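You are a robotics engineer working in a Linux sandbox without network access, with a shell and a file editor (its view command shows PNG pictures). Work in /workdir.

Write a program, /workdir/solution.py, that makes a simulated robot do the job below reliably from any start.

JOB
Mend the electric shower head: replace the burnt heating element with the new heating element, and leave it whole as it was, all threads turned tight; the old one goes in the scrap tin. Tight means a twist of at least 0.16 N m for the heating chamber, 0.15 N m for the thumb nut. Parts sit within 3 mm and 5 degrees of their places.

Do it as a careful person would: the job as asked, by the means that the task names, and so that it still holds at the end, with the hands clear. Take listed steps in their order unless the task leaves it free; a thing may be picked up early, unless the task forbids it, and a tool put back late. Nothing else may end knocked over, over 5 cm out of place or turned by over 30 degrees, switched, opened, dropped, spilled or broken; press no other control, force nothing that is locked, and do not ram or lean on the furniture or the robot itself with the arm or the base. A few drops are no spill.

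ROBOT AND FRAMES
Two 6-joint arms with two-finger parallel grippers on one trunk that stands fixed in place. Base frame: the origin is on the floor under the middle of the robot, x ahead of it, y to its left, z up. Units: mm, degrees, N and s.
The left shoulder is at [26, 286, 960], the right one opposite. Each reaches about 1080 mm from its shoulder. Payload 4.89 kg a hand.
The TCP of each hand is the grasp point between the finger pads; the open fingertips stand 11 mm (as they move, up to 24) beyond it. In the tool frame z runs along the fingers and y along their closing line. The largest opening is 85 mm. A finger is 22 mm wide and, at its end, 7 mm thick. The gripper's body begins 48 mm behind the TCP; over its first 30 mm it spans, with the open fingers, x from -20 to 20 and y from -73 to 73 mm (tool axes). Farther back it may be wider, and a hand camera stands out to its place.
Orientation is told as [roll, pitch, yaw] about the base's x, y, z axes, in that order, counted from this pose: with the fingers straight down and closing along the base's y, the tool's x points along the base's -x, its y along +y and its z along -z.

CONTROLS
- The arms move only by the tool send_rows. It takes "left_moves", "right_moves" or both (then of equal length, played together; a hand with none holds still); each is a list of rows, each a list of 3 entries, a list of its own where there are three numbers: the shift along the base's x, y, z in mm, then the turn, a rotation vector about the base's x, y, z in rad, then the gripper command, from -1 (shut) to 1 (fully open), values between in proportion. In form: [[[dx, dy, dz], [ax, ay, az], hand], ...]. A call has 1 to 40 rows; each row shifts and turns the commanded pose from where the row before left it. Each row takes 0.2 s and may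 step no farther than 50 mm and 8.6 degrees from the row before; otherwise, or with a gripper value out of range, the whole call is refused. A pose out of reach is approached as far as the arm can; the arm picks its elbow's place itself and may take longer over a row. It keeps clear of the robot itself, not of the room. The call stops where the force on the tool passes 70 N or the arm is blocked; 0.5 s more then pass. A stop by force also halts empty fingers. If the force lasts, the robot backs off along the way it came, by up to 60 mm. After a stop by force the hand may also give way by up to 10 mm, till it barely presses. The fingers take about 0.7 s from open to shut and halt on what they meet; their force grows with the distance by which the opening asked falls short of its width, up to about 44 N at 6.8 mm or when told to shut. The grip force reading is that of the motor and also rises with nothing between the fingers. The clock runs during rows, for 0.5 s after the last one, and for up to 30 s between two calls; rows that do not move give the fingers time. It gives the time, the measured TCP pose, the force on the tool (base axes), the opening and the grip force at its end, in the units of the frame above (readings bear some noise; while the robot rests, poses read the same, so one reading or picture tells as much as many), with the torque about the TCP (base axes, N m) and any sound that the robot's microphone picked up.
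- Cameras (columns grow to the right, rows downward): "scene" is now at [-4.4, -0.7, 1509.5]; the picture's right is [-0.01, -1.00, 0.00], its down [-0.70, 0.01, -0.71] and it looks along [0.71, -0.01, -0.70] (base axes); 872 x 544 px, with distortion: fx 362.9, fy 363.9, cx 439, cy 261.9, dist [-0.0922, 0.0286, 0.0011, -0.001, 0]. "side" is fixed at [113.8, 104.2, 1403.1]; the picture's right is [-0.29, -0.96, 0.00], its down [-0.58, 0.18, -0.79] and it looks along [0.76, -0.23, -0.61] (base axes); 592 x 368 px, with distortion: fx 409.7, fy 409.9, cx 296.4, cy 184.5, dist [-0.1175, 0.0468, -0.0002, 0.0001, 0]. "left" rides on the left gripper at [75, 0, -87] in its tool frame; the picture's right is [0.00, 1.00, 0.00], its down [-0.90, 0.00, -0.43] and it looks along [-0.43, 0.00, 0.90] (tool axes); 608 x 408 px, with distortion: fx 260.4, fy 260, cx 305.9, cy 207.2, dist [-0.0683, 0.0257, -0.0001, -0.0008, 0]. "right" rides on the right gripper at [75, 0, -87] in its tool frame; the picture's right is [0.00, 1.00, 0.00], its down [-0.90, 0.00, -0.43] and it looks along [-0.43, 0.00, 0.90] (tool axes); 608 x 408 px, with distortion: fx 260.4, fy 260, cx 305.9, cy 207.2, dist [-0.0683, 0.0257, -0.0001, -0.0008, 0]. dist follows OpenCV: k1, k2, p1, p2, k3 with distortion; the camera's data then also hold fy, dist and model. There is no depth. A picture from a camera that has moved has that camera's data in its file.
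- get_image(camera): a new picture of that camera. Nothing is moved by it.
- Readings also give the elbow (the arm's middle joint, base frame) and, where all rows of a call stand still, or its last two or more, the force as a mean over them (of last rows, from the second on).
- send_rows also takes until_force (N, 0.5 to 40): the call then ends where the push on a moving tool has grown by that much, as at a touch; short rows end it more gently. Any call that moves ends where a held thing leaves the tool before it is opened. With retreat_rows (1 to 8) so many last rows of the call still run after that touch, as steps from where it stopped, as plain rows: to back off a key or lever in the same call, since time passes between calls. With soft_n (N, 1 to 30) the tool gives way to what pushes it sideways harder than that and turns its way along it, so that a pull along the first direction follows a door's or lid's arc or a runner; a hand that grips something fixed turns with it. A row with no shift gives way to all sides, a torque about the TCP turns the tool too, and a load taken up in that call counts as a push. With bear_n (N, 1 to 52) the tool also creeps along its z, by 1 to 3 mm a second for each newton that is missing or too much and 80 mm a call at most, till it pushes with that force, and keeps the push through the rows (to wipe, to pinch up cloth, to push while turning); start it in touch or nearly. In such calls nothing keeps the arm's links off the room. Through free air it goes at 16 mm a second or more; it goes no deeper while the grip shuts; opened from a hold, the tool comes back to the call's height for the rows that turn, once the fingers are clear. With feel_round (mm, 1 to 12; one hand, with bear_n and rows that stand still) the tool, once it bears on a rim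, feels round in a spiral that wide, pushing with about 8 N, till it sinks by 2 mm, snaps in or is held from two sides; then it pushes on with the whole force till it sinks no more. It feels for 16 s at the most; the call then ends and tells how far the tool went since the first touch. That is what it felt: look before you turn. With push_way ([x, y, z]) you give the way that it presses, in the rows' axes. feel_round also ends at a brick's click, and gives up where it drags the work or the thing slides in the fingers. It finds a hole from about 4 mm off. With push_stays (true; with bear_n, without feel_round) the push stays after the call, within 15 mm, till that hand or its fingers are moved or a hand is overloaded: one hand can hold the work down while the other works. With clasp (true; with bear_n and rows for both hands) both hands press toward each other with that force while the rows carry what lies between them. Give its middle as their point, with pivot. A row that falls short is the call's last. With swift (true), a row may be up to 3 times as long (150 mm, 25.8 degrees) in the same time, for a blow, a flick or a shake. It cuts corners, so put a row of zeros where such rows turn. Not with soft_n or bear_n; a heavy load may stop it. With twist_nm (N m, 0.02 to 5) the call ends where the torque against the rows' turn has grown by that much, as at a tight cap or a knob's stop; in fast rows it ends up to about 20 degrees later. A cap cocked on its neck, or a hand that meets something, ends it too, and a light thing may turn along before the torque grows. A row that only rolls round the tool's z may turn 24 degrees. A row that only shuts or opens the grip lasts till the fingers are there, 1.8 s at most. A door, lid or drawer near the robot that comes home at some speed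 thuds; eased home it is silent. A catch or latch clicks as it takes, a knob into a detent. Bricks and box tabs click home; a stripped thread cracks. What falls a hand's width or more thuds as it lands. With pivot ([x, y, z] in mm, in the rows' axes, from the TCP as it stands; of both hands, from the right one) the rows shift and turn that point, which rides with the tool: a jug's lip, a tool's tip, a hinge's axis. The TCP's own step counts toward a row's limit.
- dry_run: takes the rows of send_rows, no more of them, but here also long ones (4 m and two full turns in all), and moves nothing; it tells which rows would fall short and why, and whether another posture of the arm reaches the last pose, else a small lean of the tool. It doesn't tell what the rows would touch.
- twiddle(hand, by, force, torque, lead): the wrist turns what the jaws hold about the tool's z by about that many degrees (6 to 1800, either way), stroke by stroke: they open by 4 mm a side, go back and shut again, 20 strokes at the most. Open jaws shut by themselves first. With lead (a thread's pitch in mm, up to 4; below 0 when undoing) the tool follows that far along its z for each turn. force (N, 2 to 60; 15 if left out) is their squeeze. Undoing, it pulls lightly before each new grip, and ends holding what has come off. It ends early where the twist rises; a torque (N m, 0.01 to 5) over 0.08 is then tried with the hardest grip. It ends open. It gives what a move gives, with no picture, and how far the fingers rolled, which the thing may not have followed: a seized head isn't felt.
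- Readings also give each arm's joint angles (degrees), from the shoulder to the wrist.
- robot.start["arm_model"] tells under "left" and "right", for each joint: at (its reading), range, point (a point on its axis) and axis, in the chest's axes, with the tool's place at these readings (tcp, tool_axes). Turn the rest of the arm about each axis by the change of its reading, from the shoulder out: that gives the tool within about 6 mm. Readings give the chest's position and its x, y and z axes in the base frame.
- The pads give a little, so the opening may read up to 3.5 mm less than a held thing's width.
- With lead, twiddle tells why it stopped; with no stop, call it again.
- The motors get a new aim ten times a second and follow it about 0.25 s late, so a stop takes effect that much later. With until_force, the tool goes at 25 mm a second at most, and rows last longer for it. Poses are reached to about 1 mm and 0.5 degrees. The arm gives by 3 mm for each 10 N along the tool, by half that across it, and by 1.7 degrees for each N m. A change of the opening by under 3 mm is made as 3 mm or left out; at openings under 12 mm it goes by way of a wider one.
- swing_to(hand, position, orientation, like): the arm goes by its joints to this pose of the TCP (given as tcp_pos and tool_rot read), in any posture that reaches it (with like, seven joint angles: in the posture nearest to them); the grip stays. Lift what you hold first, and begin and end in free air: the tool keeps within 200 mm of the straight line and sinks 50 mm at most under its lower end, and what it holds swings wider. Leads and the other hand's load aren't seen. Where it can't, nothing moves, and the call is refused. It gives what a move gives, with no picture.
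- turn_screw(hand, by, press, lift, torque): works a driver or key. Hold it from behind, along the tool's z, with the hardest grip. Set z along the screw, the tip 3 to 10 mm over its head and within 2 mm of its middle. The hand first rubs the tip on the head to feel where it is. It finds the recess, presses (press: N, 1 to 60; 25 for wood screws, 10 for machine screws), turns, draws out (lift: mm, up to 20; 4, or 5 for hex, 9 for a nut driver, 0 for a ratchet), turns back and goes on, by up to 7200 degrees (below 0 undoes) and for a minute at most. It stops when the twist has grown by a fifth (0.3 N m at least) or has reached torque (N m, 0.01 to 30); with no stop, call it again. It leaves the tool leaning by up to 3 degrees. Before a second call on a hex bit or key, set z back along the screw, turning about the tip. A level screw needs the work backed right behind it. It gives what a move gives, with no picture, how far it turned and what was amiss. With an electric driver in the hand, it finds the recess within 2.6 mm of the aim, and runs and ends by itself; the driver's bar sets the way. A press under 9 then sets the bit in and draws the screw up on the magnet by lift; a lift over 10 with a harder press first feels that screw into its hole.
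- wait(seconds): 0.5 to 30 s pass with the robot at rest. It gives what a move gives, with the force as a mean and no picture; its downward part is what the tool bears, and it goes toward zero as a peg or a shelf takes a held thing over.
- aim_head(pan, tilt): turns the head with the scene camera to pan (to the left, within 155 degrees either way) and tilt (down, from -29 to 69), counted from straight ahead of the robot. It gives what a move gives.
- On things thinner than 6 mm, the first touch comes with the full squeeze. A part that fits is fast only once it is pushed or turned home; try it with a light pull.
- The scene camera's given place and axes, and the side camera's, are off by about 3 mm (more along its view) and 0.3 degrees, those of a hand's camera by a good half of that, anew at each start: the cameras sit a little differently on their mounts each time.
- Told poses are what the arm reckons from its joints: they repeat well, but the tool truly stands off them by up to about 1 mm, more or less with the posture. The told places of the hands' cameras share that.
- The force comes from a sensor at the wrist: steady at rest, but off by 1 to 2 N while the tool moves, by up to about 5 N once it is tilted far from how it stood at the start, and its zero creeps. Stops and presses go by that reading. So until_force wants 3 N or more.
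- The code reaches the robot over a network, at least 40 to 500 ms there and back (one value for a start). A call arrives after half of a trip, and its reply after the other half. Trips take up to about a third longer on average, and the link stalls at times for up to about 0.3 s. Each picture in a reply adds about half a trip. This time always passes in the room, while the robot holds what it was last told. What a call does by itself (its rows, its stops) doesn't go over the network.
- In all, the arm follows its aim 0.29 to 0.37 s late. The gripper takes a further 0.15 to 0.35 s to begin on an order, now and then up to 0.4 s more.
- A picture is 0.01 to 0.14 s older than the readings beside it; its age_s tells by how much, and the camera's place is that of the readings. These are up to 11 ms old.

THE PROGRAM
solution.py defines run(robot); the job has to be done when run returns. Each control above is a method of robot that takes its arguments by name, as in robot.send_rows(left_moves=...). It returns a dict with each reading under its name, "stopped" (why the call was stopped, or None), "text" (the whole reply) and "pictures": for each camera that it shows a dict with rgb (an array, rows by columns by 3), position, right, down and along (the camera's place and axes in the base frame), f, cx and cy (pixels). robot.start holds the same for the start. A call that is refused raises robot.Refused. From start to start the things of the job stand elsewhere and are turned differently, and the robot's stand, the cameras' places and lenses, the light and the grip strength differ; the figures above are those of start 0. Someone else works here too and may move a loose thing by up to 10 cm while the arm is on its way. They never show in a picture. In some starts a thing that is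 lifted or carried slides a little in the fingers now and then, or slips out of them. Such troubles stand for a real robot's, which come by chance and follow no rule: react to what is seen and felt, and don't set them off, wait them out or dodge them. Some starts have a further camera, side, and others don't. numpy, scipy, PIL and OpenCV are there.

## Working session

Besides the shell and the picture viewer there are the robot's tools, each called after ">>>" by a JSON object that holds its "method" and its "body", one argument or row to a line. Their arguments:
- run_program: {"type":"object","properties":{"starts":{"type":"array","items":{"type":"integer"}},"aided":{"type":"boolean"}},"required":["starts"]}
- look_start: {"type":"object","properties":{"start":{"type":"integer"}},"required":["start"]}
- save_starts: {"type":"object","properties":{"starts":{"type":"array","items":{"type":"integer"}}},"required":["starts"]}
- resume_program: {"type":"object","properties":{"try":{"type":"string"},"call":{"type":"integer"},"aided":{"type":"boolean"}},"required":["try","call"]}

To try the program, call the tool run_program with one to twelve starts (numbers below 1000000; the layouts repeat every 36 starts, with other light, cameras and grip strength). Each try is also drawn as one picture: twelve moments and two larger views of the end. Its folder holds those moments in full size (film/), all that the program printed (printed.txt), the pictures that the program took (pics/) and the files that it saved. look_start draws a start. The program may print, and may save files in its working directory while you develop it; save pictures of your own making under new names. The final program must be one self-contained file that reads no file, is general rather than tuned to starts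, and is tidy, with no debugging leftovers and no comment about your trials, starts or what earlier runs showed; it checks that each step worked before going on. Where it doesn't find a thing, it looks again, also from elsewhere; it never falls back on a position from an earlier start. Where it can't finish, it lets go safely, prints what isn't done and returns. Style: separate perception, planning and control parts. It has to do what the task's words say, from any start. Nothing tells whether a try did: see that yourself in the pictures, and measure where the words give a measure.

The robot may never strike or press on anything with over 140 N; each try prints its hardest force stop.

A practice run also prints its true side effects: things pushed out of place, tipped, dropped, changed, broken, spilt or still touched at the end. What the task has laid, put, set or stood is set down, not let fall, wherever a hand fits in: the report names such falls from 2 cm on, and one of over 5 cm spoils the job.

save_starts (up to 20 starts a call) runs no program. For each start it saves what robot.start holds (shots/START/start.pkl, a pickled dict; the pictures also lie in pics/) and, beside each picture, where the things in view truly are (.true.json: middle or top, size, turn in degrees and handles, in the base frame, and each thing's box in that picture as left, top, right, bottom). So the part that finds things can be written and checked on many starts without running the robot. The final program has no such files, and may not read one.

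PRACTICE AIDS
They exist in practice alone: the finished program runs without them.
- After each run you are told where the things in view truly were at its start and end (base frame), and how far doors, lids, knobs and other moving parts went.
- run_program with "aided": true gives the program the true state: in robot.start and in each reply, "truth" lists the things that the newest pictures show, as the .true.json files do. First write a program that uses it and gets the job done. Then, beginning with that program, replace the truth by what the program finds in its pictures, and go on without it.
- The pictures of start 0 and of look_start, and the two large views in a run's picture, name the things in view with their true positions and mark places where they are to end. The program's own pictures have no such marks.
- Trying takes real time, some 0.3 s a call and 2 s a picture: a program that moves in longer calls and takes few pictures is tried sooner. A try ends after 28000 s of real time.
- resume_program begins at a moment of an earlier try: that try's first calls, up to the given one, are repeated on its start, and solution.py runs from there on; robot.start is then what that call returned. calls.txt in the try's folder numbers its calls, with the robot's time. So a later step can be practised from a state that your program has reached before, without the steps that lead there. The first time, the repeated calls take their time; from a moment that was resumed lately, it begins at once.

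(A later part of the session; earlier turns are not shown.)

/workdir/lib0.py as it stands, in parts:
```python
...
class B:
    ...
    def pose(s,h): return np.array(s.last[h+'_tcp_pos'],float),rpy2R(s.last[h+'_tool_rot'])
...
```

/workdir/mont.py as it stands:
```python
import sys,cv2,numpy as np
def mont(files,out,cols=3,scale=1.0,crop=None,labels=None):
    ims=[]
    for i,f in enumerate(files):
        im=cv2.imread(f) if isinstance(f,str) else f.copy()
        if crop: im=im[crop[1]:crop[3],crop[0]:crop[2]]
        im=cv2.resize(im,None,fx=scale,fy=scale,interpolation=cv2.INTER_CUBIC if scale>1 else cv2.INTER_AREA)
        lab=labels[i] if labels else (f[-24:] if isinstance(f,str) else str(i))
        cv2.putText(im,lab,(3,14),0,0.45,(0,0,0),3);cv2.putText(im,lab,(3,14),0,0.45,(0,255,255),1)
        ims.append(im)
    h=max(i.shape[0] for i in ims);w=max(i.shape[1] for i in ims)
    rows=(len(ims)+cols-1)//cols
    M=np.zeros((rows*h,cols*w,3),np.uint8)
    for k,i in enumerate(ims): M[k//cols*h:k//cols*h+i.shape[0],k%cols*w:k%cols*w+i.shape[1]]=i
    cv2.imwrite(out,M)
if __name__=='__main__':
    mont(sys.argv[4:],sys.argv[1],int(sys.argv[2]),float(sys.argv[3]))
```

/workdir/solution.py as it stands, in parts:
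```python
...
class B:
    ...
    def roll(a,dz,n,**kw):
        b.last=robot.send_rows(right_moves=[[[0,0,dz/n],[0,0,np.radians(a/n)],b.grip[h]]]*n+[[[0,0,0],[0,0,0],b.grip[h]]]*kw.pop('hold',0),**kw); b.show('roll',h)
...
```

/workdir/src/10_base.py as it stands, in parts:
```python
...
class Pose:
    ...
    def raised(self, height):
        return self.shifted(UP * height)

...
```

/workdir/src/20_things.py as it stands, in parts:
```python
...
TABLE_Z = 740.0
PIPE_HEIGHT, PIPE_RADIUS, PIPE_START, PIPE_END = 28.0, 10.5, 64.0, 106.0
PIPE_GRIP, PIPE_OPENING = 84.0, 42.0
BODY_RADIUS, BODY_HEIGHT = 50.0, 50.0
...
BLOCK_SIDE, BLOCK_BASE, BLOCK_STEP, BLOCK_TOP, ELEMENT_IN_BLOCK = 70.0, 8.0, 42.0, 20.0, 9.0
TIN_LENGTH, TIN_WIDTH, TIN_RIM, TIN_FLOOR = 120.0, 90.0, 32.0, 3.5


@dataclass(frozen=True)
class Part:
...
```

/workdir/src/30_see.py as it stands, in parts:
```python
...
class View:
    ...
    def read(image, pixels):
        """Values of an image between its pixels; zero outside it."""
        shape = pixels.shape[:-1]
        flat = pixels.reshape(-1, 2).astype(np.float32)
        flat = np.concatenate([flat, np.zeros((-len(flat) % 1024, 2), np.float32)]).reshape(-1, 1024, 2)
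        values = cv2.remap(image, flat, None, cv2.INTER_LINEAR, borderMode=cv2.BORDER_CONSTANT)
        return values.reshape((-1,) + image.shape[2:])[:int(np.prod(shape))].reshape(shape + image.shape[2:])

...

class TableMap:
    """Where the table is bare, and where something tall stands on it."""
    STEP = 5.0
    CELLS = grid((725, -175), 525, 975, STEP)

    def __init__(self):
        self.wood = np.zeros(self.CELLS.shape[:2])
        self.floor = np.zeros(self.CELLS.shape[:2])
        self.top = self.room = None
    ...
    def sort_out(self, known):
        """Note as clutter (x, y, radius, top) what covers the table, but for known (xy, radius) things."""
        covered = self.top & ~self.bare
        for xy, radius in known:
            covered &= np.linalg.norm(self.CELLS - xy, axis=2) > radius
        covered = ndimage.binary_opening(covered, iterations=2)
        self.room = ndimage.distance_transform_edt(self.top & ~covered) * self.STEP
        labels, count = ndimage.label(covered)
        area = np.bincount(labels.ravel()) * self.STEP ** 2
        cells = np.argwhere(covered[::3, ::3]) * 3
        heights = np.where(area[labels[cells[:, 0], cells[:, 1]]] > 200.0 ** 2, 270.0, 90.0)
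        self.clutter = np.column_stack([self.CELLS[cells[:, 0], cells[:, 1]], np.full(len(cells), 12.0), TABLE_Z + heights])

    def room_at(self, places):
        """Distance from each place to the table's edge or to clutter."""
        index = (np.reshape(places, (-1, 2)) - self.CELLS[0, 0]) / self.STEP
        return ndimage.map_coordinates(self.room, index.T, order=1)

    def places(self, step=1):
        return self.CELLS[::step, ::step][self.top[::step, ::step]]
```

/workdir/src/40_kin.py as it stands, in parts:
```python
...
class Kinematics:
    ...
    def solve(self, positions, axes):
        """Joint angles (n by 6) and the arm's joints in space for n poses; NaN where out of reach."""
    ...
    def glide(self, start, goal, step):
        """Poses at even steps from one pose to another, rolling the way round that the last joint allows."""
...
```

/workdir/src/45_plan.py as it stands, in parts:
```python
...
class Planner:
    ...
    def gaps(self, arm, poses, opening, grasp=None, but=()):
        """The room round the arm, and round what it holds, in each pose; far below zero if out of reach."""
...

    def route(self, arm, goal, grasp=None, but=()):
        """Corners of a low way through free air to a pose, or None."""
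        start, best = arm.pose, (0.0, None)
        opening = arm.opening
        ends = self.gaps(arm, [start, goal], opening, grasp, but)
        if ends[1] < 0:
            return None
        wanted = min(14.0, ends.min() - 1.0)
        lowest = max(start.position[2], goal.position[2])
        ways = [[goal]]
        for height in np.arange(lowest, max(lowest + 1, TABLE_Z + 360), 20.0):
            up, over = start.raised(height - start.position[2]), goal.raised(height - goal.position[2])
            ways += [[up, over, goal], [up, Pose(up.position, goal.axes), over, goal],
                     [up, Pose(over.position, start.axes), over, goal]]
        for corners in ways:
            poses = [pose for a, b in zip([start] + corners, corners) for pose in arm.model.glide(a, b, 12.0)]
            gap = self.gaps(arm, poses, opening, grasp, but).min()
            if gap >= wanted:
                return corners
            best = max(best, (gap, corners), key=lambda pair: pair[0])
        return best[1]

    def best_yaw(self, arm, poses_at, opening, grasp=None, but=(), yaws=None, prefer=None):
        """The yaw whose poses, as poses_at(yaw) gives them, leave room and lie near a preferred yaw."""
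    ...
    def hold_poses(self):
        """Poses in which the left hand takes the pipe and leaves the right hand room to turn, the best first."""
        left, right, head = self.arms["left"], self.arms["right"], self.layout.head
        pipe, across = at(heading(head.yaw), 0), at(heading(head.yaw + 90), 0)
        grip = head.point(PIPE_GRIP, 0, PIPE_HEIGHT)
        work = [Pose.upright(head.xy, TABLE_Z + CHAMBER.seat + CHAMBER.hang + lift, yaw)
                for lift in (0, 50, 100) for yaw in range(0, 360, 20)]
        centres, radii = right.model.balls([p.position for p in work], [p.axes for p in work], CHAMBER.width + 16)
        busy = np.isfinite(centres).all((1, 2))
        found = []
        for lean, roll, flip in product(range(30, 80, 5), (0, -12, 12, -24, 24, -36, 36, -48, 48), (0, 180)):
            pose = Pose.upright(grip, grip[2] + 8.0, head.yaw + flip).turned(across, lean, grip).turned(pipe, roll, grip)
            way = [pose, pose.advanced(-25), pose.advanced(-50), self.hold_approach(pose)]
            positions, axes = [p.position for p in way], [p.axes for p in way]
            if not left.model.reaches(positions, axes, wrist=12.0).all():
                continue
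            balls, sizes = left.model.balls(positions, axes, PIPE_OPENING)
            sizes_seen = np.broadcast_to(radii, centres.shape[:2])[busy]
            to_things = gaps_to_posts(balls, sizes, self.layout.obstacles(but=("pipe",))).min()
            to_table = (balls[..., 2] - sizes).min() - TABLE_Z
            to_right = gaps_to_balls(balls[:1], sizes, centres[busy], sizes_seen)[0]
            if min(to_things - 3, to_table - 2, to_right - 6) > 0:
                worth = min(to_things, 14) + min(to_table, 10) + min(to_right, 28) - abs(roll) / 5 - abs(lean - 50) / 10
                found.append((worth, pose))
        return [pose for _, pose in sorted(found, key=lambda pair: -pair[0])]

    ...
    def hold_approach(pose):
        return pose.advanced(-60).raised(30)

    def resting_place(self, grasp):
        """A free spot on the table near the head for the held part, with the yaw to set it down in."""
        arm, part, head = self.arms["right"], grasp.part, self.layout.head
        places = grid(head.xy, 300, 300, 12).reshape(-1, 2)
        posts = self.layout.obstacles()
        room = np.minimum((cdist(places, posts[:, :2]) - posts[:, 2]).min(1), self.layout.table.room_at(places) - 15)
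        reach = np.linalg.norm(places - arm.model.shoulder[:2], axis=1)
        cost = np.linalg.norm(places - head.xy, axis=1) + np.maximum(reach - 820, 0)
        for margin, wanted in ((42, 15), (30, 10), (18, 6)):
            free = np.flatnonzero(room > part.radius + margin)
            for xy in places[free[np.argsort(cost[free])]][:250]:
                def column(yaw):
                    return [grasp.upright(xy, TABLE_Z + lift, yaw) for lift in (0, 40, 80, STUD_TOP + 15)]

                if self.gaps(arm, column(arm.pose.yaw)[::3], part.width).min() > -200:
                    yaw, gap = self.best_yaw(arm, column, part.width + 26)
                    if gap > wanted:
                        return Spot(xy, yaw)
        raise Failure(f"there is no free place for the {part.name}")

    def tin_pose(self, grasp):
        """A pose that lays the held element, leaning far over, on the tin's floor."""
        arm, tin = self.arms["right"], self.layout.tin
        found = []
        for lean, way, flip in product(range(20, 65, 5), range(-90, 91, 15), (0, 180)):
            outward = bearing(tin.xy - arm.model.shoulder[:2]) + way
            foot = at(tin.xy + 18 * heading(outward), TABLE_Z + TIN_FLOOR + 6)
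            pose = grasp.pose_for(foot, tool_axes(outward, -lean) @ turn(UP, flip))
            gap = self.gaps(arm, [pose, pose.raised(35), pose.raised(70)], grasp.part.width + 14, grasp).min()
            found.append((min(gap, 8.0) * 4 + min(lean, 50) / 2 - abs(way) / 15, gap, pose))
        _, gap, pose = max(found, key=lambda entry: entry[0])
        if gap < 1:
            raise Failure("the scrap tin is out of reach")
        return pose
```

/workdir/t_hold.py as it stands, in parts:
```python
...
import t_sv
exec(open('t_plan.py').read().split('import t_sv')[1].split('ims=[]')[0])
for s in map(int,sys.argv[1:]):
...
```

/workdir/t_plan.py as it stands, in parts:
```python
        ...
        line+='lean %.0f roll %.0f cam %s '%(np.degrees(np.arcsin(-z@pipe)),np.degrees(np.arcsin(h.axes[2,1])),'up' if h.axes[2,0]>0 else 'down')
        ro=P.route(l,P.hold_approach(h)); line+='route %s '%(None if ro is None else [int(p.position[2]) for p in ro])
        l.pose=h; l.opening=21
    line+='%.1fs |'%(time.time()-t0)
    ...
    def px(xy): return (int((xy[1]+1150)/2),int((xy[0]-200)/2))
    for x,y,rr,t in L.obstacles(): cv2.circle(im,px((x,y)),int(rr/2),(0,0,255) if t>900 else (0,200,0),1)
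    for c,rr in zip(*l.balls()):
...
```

View /workdir/v/b.png

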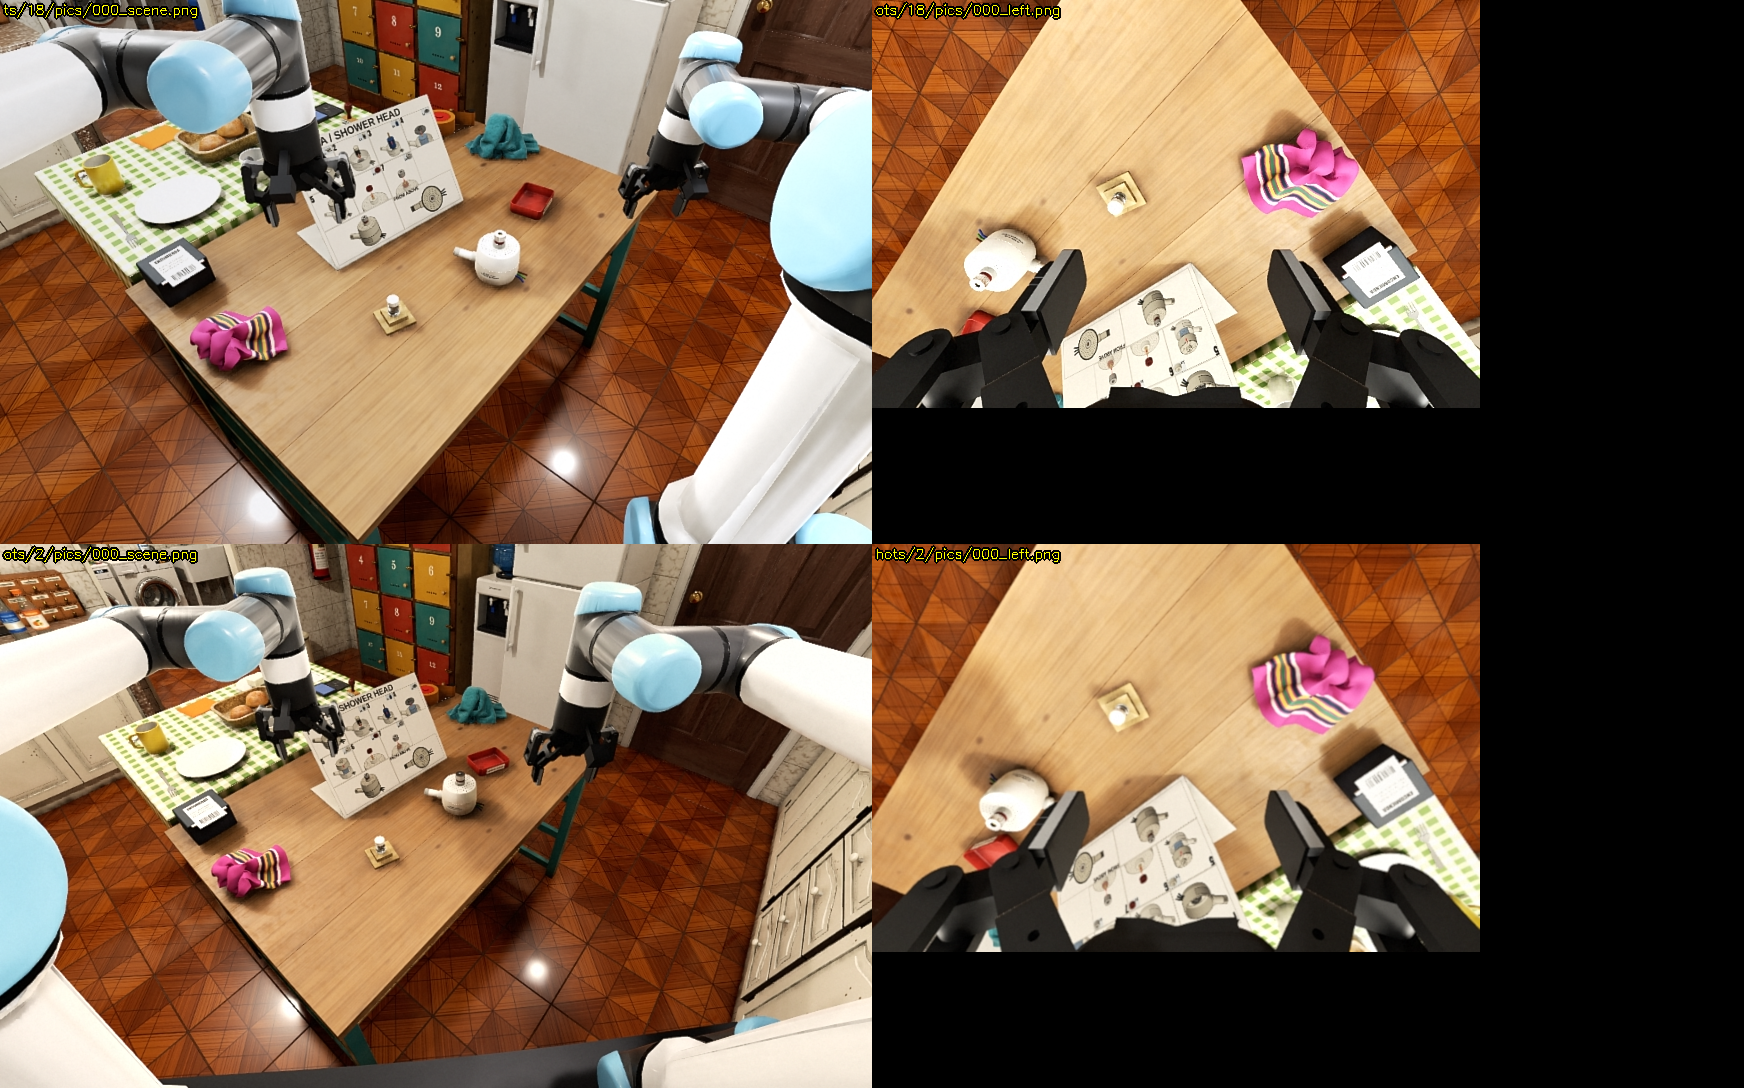

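```bash
cd /workdir; python3 - <<'EOF'
s=open('src/45_plan.py').read()
s=s.replace("product(range(30, 80, 5), (0, -12, 12, -24, 24, -36, 36, -48, 48), (0, 180))","product(range(20, 66, 4), range(-48, 49, 8), (0, 180))")
s=s.replace("grip[2] + 8.0","grip[2] + 13.0")
s=s.replace('''            if min(to_things - 3, to_table - 2, to_right - 6) > 0:
                worth = min(to_things, 14) + min(to_table, 10) + min(to_right, 28) - abs(roll) / 5 - abs(lean - 50) / 10''','''            if min(to_things - 4, to_table - 1, to_right - 8) > 0:
                worth = min(to_things, 18) + min(to_table, 8) + min(to_right, 26) - abs(roll) / 5 - abs(lean - 50) / 10''')
s=s.replace("yaw, gap = self.best_yaw(arm, column, part.width + 26)","yaw, gap = self.best_yaw(arm, column, part.width + 26, grasp)")
s=s.replace('''            gap = self.gaps(arm, [pose, pose.raised(35), pose.raised(70)], grasp.part.width + 14, grasp).min()
            found.append((min(gap, 8.0) * 4 + min(lean, 50) / 2 - abs(way) / 15, gap, pose))''','''            gap = self.gaps(arm, [pose, pose.raised(35), pose.raised(70)], grasp.part.width + 14, grasp).min()
            found.append((min(gap, 14.0) * 2 - abs(lean - 40) / 2 - abs(way) / 15, gap, pose))''')
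s=s.replace("product(range(20, 65, 5), range(-90, 91, 15), (0, 180))","product(range(20, 56, 5), range(-90, 91, 15), (0, 180))")
s=s.replace('''    def route(self, arm, goal, grasp=None, but=()):''','''    def route(self, arm, goal, grasp=None, but=(), wanted=14.0):''')
s=s.replace('''        wanted = min(14.0, ends.min() - 1.0)
''','''        wanted = min(wanted, ends.min() - 1.0)
''')
open('src/45_plan.py','w').write(s)
t=open('t_plan.py').read()
t=t.replace("ro=P.route(l,P.hold_approach(h))","ro=P.route(l,P.hold_approach(h),wanted=35)")
open('t_plan.py','w').write(t)
t=open('src/20_things.py').read()
t=t.replace('84.0, 42.0','84.0, 40.0')
open('src/20_things.py','w').write(t)
EOF
python3 t_plan.py $(seq 0 35)
```

```text
0 holds 52 lean 48 roll 0 cam down route [846] 1.3s | 107/45 111/-15 216/0 150/90 129/-105 | tin lean 40 way 41 cam down route [867] | block gap -30 3.4s
1 holds 73 lean 48 roll 0 cam down route [846] 1.2s | 107/15 107/-30 163/0 128/-90 150/0 | tin lean 40 way 26 cam down route [867] | block gap 29 2.1s
2 holds 2 lean 20 roll 40 cam down route [850] 1.4s | 107/105 111/75 145/-75 198/0 145/0 | tin lean 40 way 10 cam down route [867] | block gap -64 2.7s
3 holds 41 lean 48 roll 0 cam down route None 0.5s | 107/-90 107/-45 144/0 168/15 178/0 | tin lean 35 way -48 cam down route [870] | block gap 29 2.2s
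4 holds 55 lean 48 roll 0 cam down route [846] 1.7s | 107/30 107/-15 144/0 182/0 197/0 | tin lean 40 way 51 cam down route [867] | block gap -26 3.5s
5 holds 37 lean 48 roll -0 cam down route [846] 2.2s | 107/-30 111/30 167/0 183/-15 118/0 | tin lean 40 way 58 cam down route [907, 907, 907, 867] | block gap -41 3.3s
6 holds 74 lean 48 roll -0 cam down route [846] 1.4s | 107/60 107/-45 172/0 232/0 279/0 | tin lean 40 way 12 cam down route [867] | block gap -14 5.6s
7 holds 39 lean 48 roll -0 cam down route [846] 1.6s | 107/60 107/-75 192/0 182/60 178/0 | tin lean 40 way 11 cam down route [867] | block gap -55 2.7s
8 holds 25 lean 48 roll 16 cam down route [844] 2.0s | 107/-75 107/-105 144/0 125/0 178/0 | tin lean 40 way 41 cam down route [867] | block gap -50 3.1s
9 holds 42 lean 44 roll 8 cam down route [850] 1.5s | 107/45 107/-30 163/0 290/0 168/75 | tin lean 40 way 16 cam down route [867] | block gap -40 3.7s
10 holds 61 lean 48 roll 0 cam down route [846] 1.3s | 107/-75 107/75 210/0 125/0 134/0 | tin lean 40 way 40 cam down route [907, 907, 907, 867] | block gap 27 2.3s
11 holds 55 lean 48 roll 0 cam down route [846] 1.0s | 107/45 107/105 146/0 180/0 134/-15 | tin lean 40 way 26 cam down route [867] | block gap -15 2.3s
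12 holds 24 lean 48 roll 8 cam down route [846] 2.3s | 107/-30 111/30 168/0 180/135 180/0 | tin lean 40 way 11 cam down route [867] | block gap -32 3.4s
13 holds 54 lean 48 roll -0 cam down route [846] 1.1s | 107/60 108/-90 152/0 193/0 119/-30 | tin lean 40 way 27 cam down route [867] | block gap 2 2.6s
14 holds 50 lean 48 roll 0 cam down route [846] 1.2s | 109/120 114/-90 216/135 163/0 180/0 | tin lean 40 way 55 cam down route [867] | block gap 1 2.1s
15 holds 47 lean 48 roll 0 cam down route [846] 1.1s | 107/45 107/-15 210/0 132/0 156/90 | tin lean 40 way 40 cam down route [867] | block gap 11 2.1s
16 holds 33 lean 48 roll -8 cam down route [846] 1.1s | 107/-30 107/90 204/30 178/0 119/-30 | tin lean 40 way -2 cam down route [867] | block gap -50 2.8s
17 holds 76 lean 48 roll 0 cam down route [846] 1.3s | 108/30 111/75 210/0 167/0 172/75 | tin lean 40 way 26 cam up route [867] | block gap -37 3.1s
18 holds 5 lean 32 roll 32 cam down route [850] 1.1s | 107/15 107/60 146/0 193/0 184/0 | tin lean 40 way 48 cam down route [867] | block gap -43 2.8s
19 holds 55 lean 48 roll 0 cam down route [846] 1.5s | 107/30 111/-30 205/0 178/-30 137/-105 | tin lean 40 way 12 cam down route [867] | block gap -44 3.8s
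20 holds 59 lean 48 roll 0 cam down route [846] 1.2s | 109/45 146/90 216/0 130/0 312/0 | tin lean 40 way 57 cam down route [867] | block gap -14 3.5s
21 holds 47 lean 48 roll 0 cam down route [846] 1.1s | 114/-75 109/-90 207/-30 178/0 315/165 | tin lean 40 way 45 cam down route [867] | block gap -50 7.6s
22 holds 37 lean 48 roll -0 cam down route [846] 1.2s | 107/-90 128/-15 205/-45 214/0 146/0 | tin lean 40 way 11 cam down route [867] | block gap -62 6.4s
23 holds 55 lean 48 roll 0 cam down route [846] 1.4s | 107/45 111/-30 152/0 182/0 156/90 | tin lean 40 way 39 cam down route [867] | block gap -20 2.7s
24 holds 10 lean 40 roll 32 cam down route [845] 1.2s | 107/45 107/15 214/0 125/15 188/0 | tin lean 40 way 24 cam up route [867] | block gap -52 3.0s
25 holds 42 lean 48 roll 0 cam down route [846] 1.3s | 107/60 124/105 182/0 195/0 198/60 | tin lean 40 way 26 cam down route [867] | block gap -42 3.7s
26 holds 45 lean 48 roll 8 cam down route [846] 1.2s | 107/-45 111/0 216/0 145/-15 229/60 | tin lean 40 way 42 cam down route [867] | block gap -42 5.3s
27 holds 36 lean 48 roll 0 cam down route [846] 0.7s | 107/105 111/105 228/30 150/0 118/-150 | tin lean 40 way -22 cam down route [867] | block gap -68 3.9s
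28 holds 70 lean 48 roll 0 cam down route [846] 1.2s | 107/-45 108/45 210/0 204/-15 323/0 | tin lean 40 way 12 cam down route [867] | block gap -33 4.9s
29 holds 45 lean 48 roll 0 cam down route [846] 1.0s | 107/105 107/45 192/0 150/90 125/15 | tin lean 40 way 41 cam down route [867] | block gap -23 2.2s
30 holds 23 lean 48 roll 0 cam down route [846] 2.6s | 107/60 111/90 152/0 182/0 188/-30 | tin lean 40 way 41 cam down route [867] | block gap -33 3.8s
31 holds 44 lean 48 roll -0 cam down route [846] 1.4s | 107/60 118/105 192/0 207/45 121/0 | tin lean 35 way -9 cam down route [870] | block gap -52 4.0s
32 holds 75 lean 48 roll 0 cam down route [846] 1.2s | 107/-45 108/30 152/0 125/105 186/0 | tin lean 40 way 12 cam down route [867] | block gap -2 2.7s
33 holds 31 lean 48 roll 16 cam down route [844] 1.1s | 107/-30 107/-30 215/0 194/0 125/0 | tin lean 40 way 30 cam down route [867] | block gap -30 2.5s
34 holds 62 lean 48 roll 0 cam down route [846] 0.8s | 107/30 111/-30 170/0 180/-60 180/0 | tin lean 40 way -34 cam down route [867] | block gap -29 2.7s
35 holds 23 lean 44 roll 16 cam down route [848] 1.9s | 107/75 107/-90 144/0 125/0 178/0 | tin lean 40 way 35 cam down route [867] | block gap -49 3.0s
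```

```bash
cd /workdir; python3 - <<'EOF'
s=open('src/30_see.py').read()
old=s[s.index("        labels, count = ndimage.label(covered)\n"):s.index("    def room_at")]
new='''        labels, count = ndimage.label(covered)
        posts = [np.zeros((0, 4))]
        for label in range(1, count + 1):
            patch = labels == label
            cells = self.CELLS[::3, ::3][patch[::3, ::3]]
            heights = np.full(len(cells), CLUTTER_HEIGHT)
            if patch.sum() * self.STEP ** 2 > LEAFLET_AREA:
                heights = np.minimum(heights + LEAFLET_SLOPE * depth_behind_front(cells), LEAFLET_HEIGHT)
            posts.append(np.column_stack([cells, np.full(len(cells), 12.0), TABLE_Z + heights]))
        self.clutter = np.concatenate(posts)

'''
s=s.replace(old,new)
s=s.replace('''class TableMap:''','''def depth_behind_front(cells):
    """How far each cell of a patch lies behind the longest of its sides that face the robot."""
    hull = cv2.approxPolyDP(cv2.convexHull(cells.astype(np.float32)), 20.0, True)[:, 0]
    sides = np.roll(hull, -1, 0) - hull
    inward = sides[:, ::-1] * (-1, 1) / np.linalg.norm(sides, axis=1, keepdims=True)
    front = np.argmax(np.linalg.norm(sides, axis=1) * (np.sum(inward * hull, 1) > 0))
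    return np.maximum((cells - hull[front]) @ inward[front], 0)


class TableMap:''')
open('src/30_see.py','w').write(s)
t=open('src/20_things.py').read()
t=t.replace('''TIN_FLOOR = 120.0, 90.0, 32.0, 3.5
''','''TIN_FLOOR = 120.0, 90.0, 32.0, 3.5
CLUTTER_HEIGHT = 90.0
LEAFLET_AREA, LEAFLET_HEIGHT, LEAFLET_SLOPE = 200.0 ** 2, 275.0, 2.0     # it leans away from its front edge
''')
open('src/20_things.py','w').write(t)
t=open('t_plan.py').read()
t=t.replace("(0,0,255) if t>900 else (0,200,0)","(0,int(255-(t-830)*1.3),255) if t>835 else (0,200,0)")
t=t.replace("        l.pose=h;","""        if ro is None:
            g=P.hold_approach(h); ps=l.model.glide(l.pose,g,30); print(P.gaps(l,ps,42).round()); print(l.model.solve([p.position for p in ps],[p.axes for p in ps])[0].round())
        l.pose=h;""")
open('t_plan.py','w').write(t)
EOF
python3 t_plan.py 2 3 18 24 8 9 21 16 27
```

```text
2 holds 3 lean 24 roll 40 cam down route [849] 1.5s | 107/105 111/75 145/15 198/0 145/0 | tin lean 40 way 10 cam down route [867] | block gap -49 3.0s
[100. 100. 100. 100. 100. 100. 100. 100. 100. 100. 100. 100. 100. 100.
 100. 100. 100. 100. 100. 100. 100. 100.  97.  77.  58.  39.  24.  14.
   6.  -4.  -7.]
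[[-17. -18. 115.  99.  89. -18.]
 [-13. -18. 117. 101.  88. -15.]
 [ -9. -18. 118. 104.  87. -12.]
 [ -5. -18. 120. 107.  86.  -9.]
 [ -1. -17. 121. 111.  86.  -6.]
 [  3. -16. 122. 114.  85.  -3.]
 [  7. -14. 123. 118.  85.   0.]
 [ 11. -13. 123. 122.  85.   3.]
 [ 15. -10. 123. 126.  86.   6.]
 [ 19.  -8. 123. 131.  86.   9.]
 [ 23.  -5. 123. 135.  87.  12.]
 [ 26.  -2. 122. 139.  88.  14.]
 [ 30.   1. 121. 142.  89.  16.]
 [ 33.   4. 120. 146.  90.  18.]
 [ 36.   8. 118. 149.  91.  20.]
 [ 39.  11. 117. 152.  93.  21.]
 [ 42.  15. 114. 155.  94.  23.]
 [ 44.  18. 112. 157.  95.  24.]
 [ 47.  22. 109. 159.  97.  25.]
 [ 49.  25. 106. 161.  98.  26.]
 [ 51.  29. 103. 163. 100.  26.]
 [ 53.  32.  99. 164. 101.  26.]
 [ 55.  36.  95. 165. 103.  27.]
 [ 57.  39.  91. 165. 104.  27.]
 [ 58.  43.  87. 165. 105.  27.]
 [ 60.  47.  82. 165. 107.  26.]
 [ 61.  50.  76. 165. 108.  26.]
 [ 62.  54.  71. 165. 110.  25.]
 [ 64.  59.  64. 164. 111.  25.]
 [ 65.  63.  57. 162. 112.  24.]
 [ 66.  68.  49. 160. 114.  23.]]
3 holds 41 lean 48 roll 0 cam down route None 0.6s | 107/-90 107/-45 144/0 168/15 178/0 | tin lean 35 way -48 cam down route [870] | block gap 29 2.2s
18 holds 13 lean 40 roll 32 cam down route [845] 1.3s | 107/15 107/60 146/0 193/0 184/0 | tin lean 40 way 48 cam down route [867] | block gap -24 3.4s
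24 holds 24 lean 48 roll 16 cam down route [844] 1.2s | 107/45 107/15 214/0 125/-90 188/0 | tin lean 40 way 24 cam up route [867] | block gap -20 3.1s
8 holds 43 lean 48 roll -0 cam down route [846] 1.9s | 107/-75 107/-105 144/0 125/0 178/0 | tin lean 40 way 41 cam down route [867] | block gap -44 2.9s
9 holds 44 lean 44 roll 8 cam down route [850] 1.5s | 107/45 107/-30 163/0 290/0 168/75 | tin lean 40 way 16 cam down route [867] | block gap -40 3.7s
21 holds 47 lean 48 roll 0 cam down route [846] 1.0s | 114/-75 109/-90 207/-30 178/0 315/165 | tin lean 40 way 45 cam down route [867] | block gap -50 8.1s
16 holds 34 lean 48 roll -8 cam down route [846] 1.2s | 107/-30 107/90 204/30 178/0 119/-15 | tin lean 40 way -2 cam down route [867] | block gap -50 3.0s
27 holds 36 lean 48 roll 0 cam down route [846] 0.7s | 107/105 108/-45 228/30 150/0 119/0 | tin lean 40 way -22 cam down route [867] | block gap -68 3.9s
```

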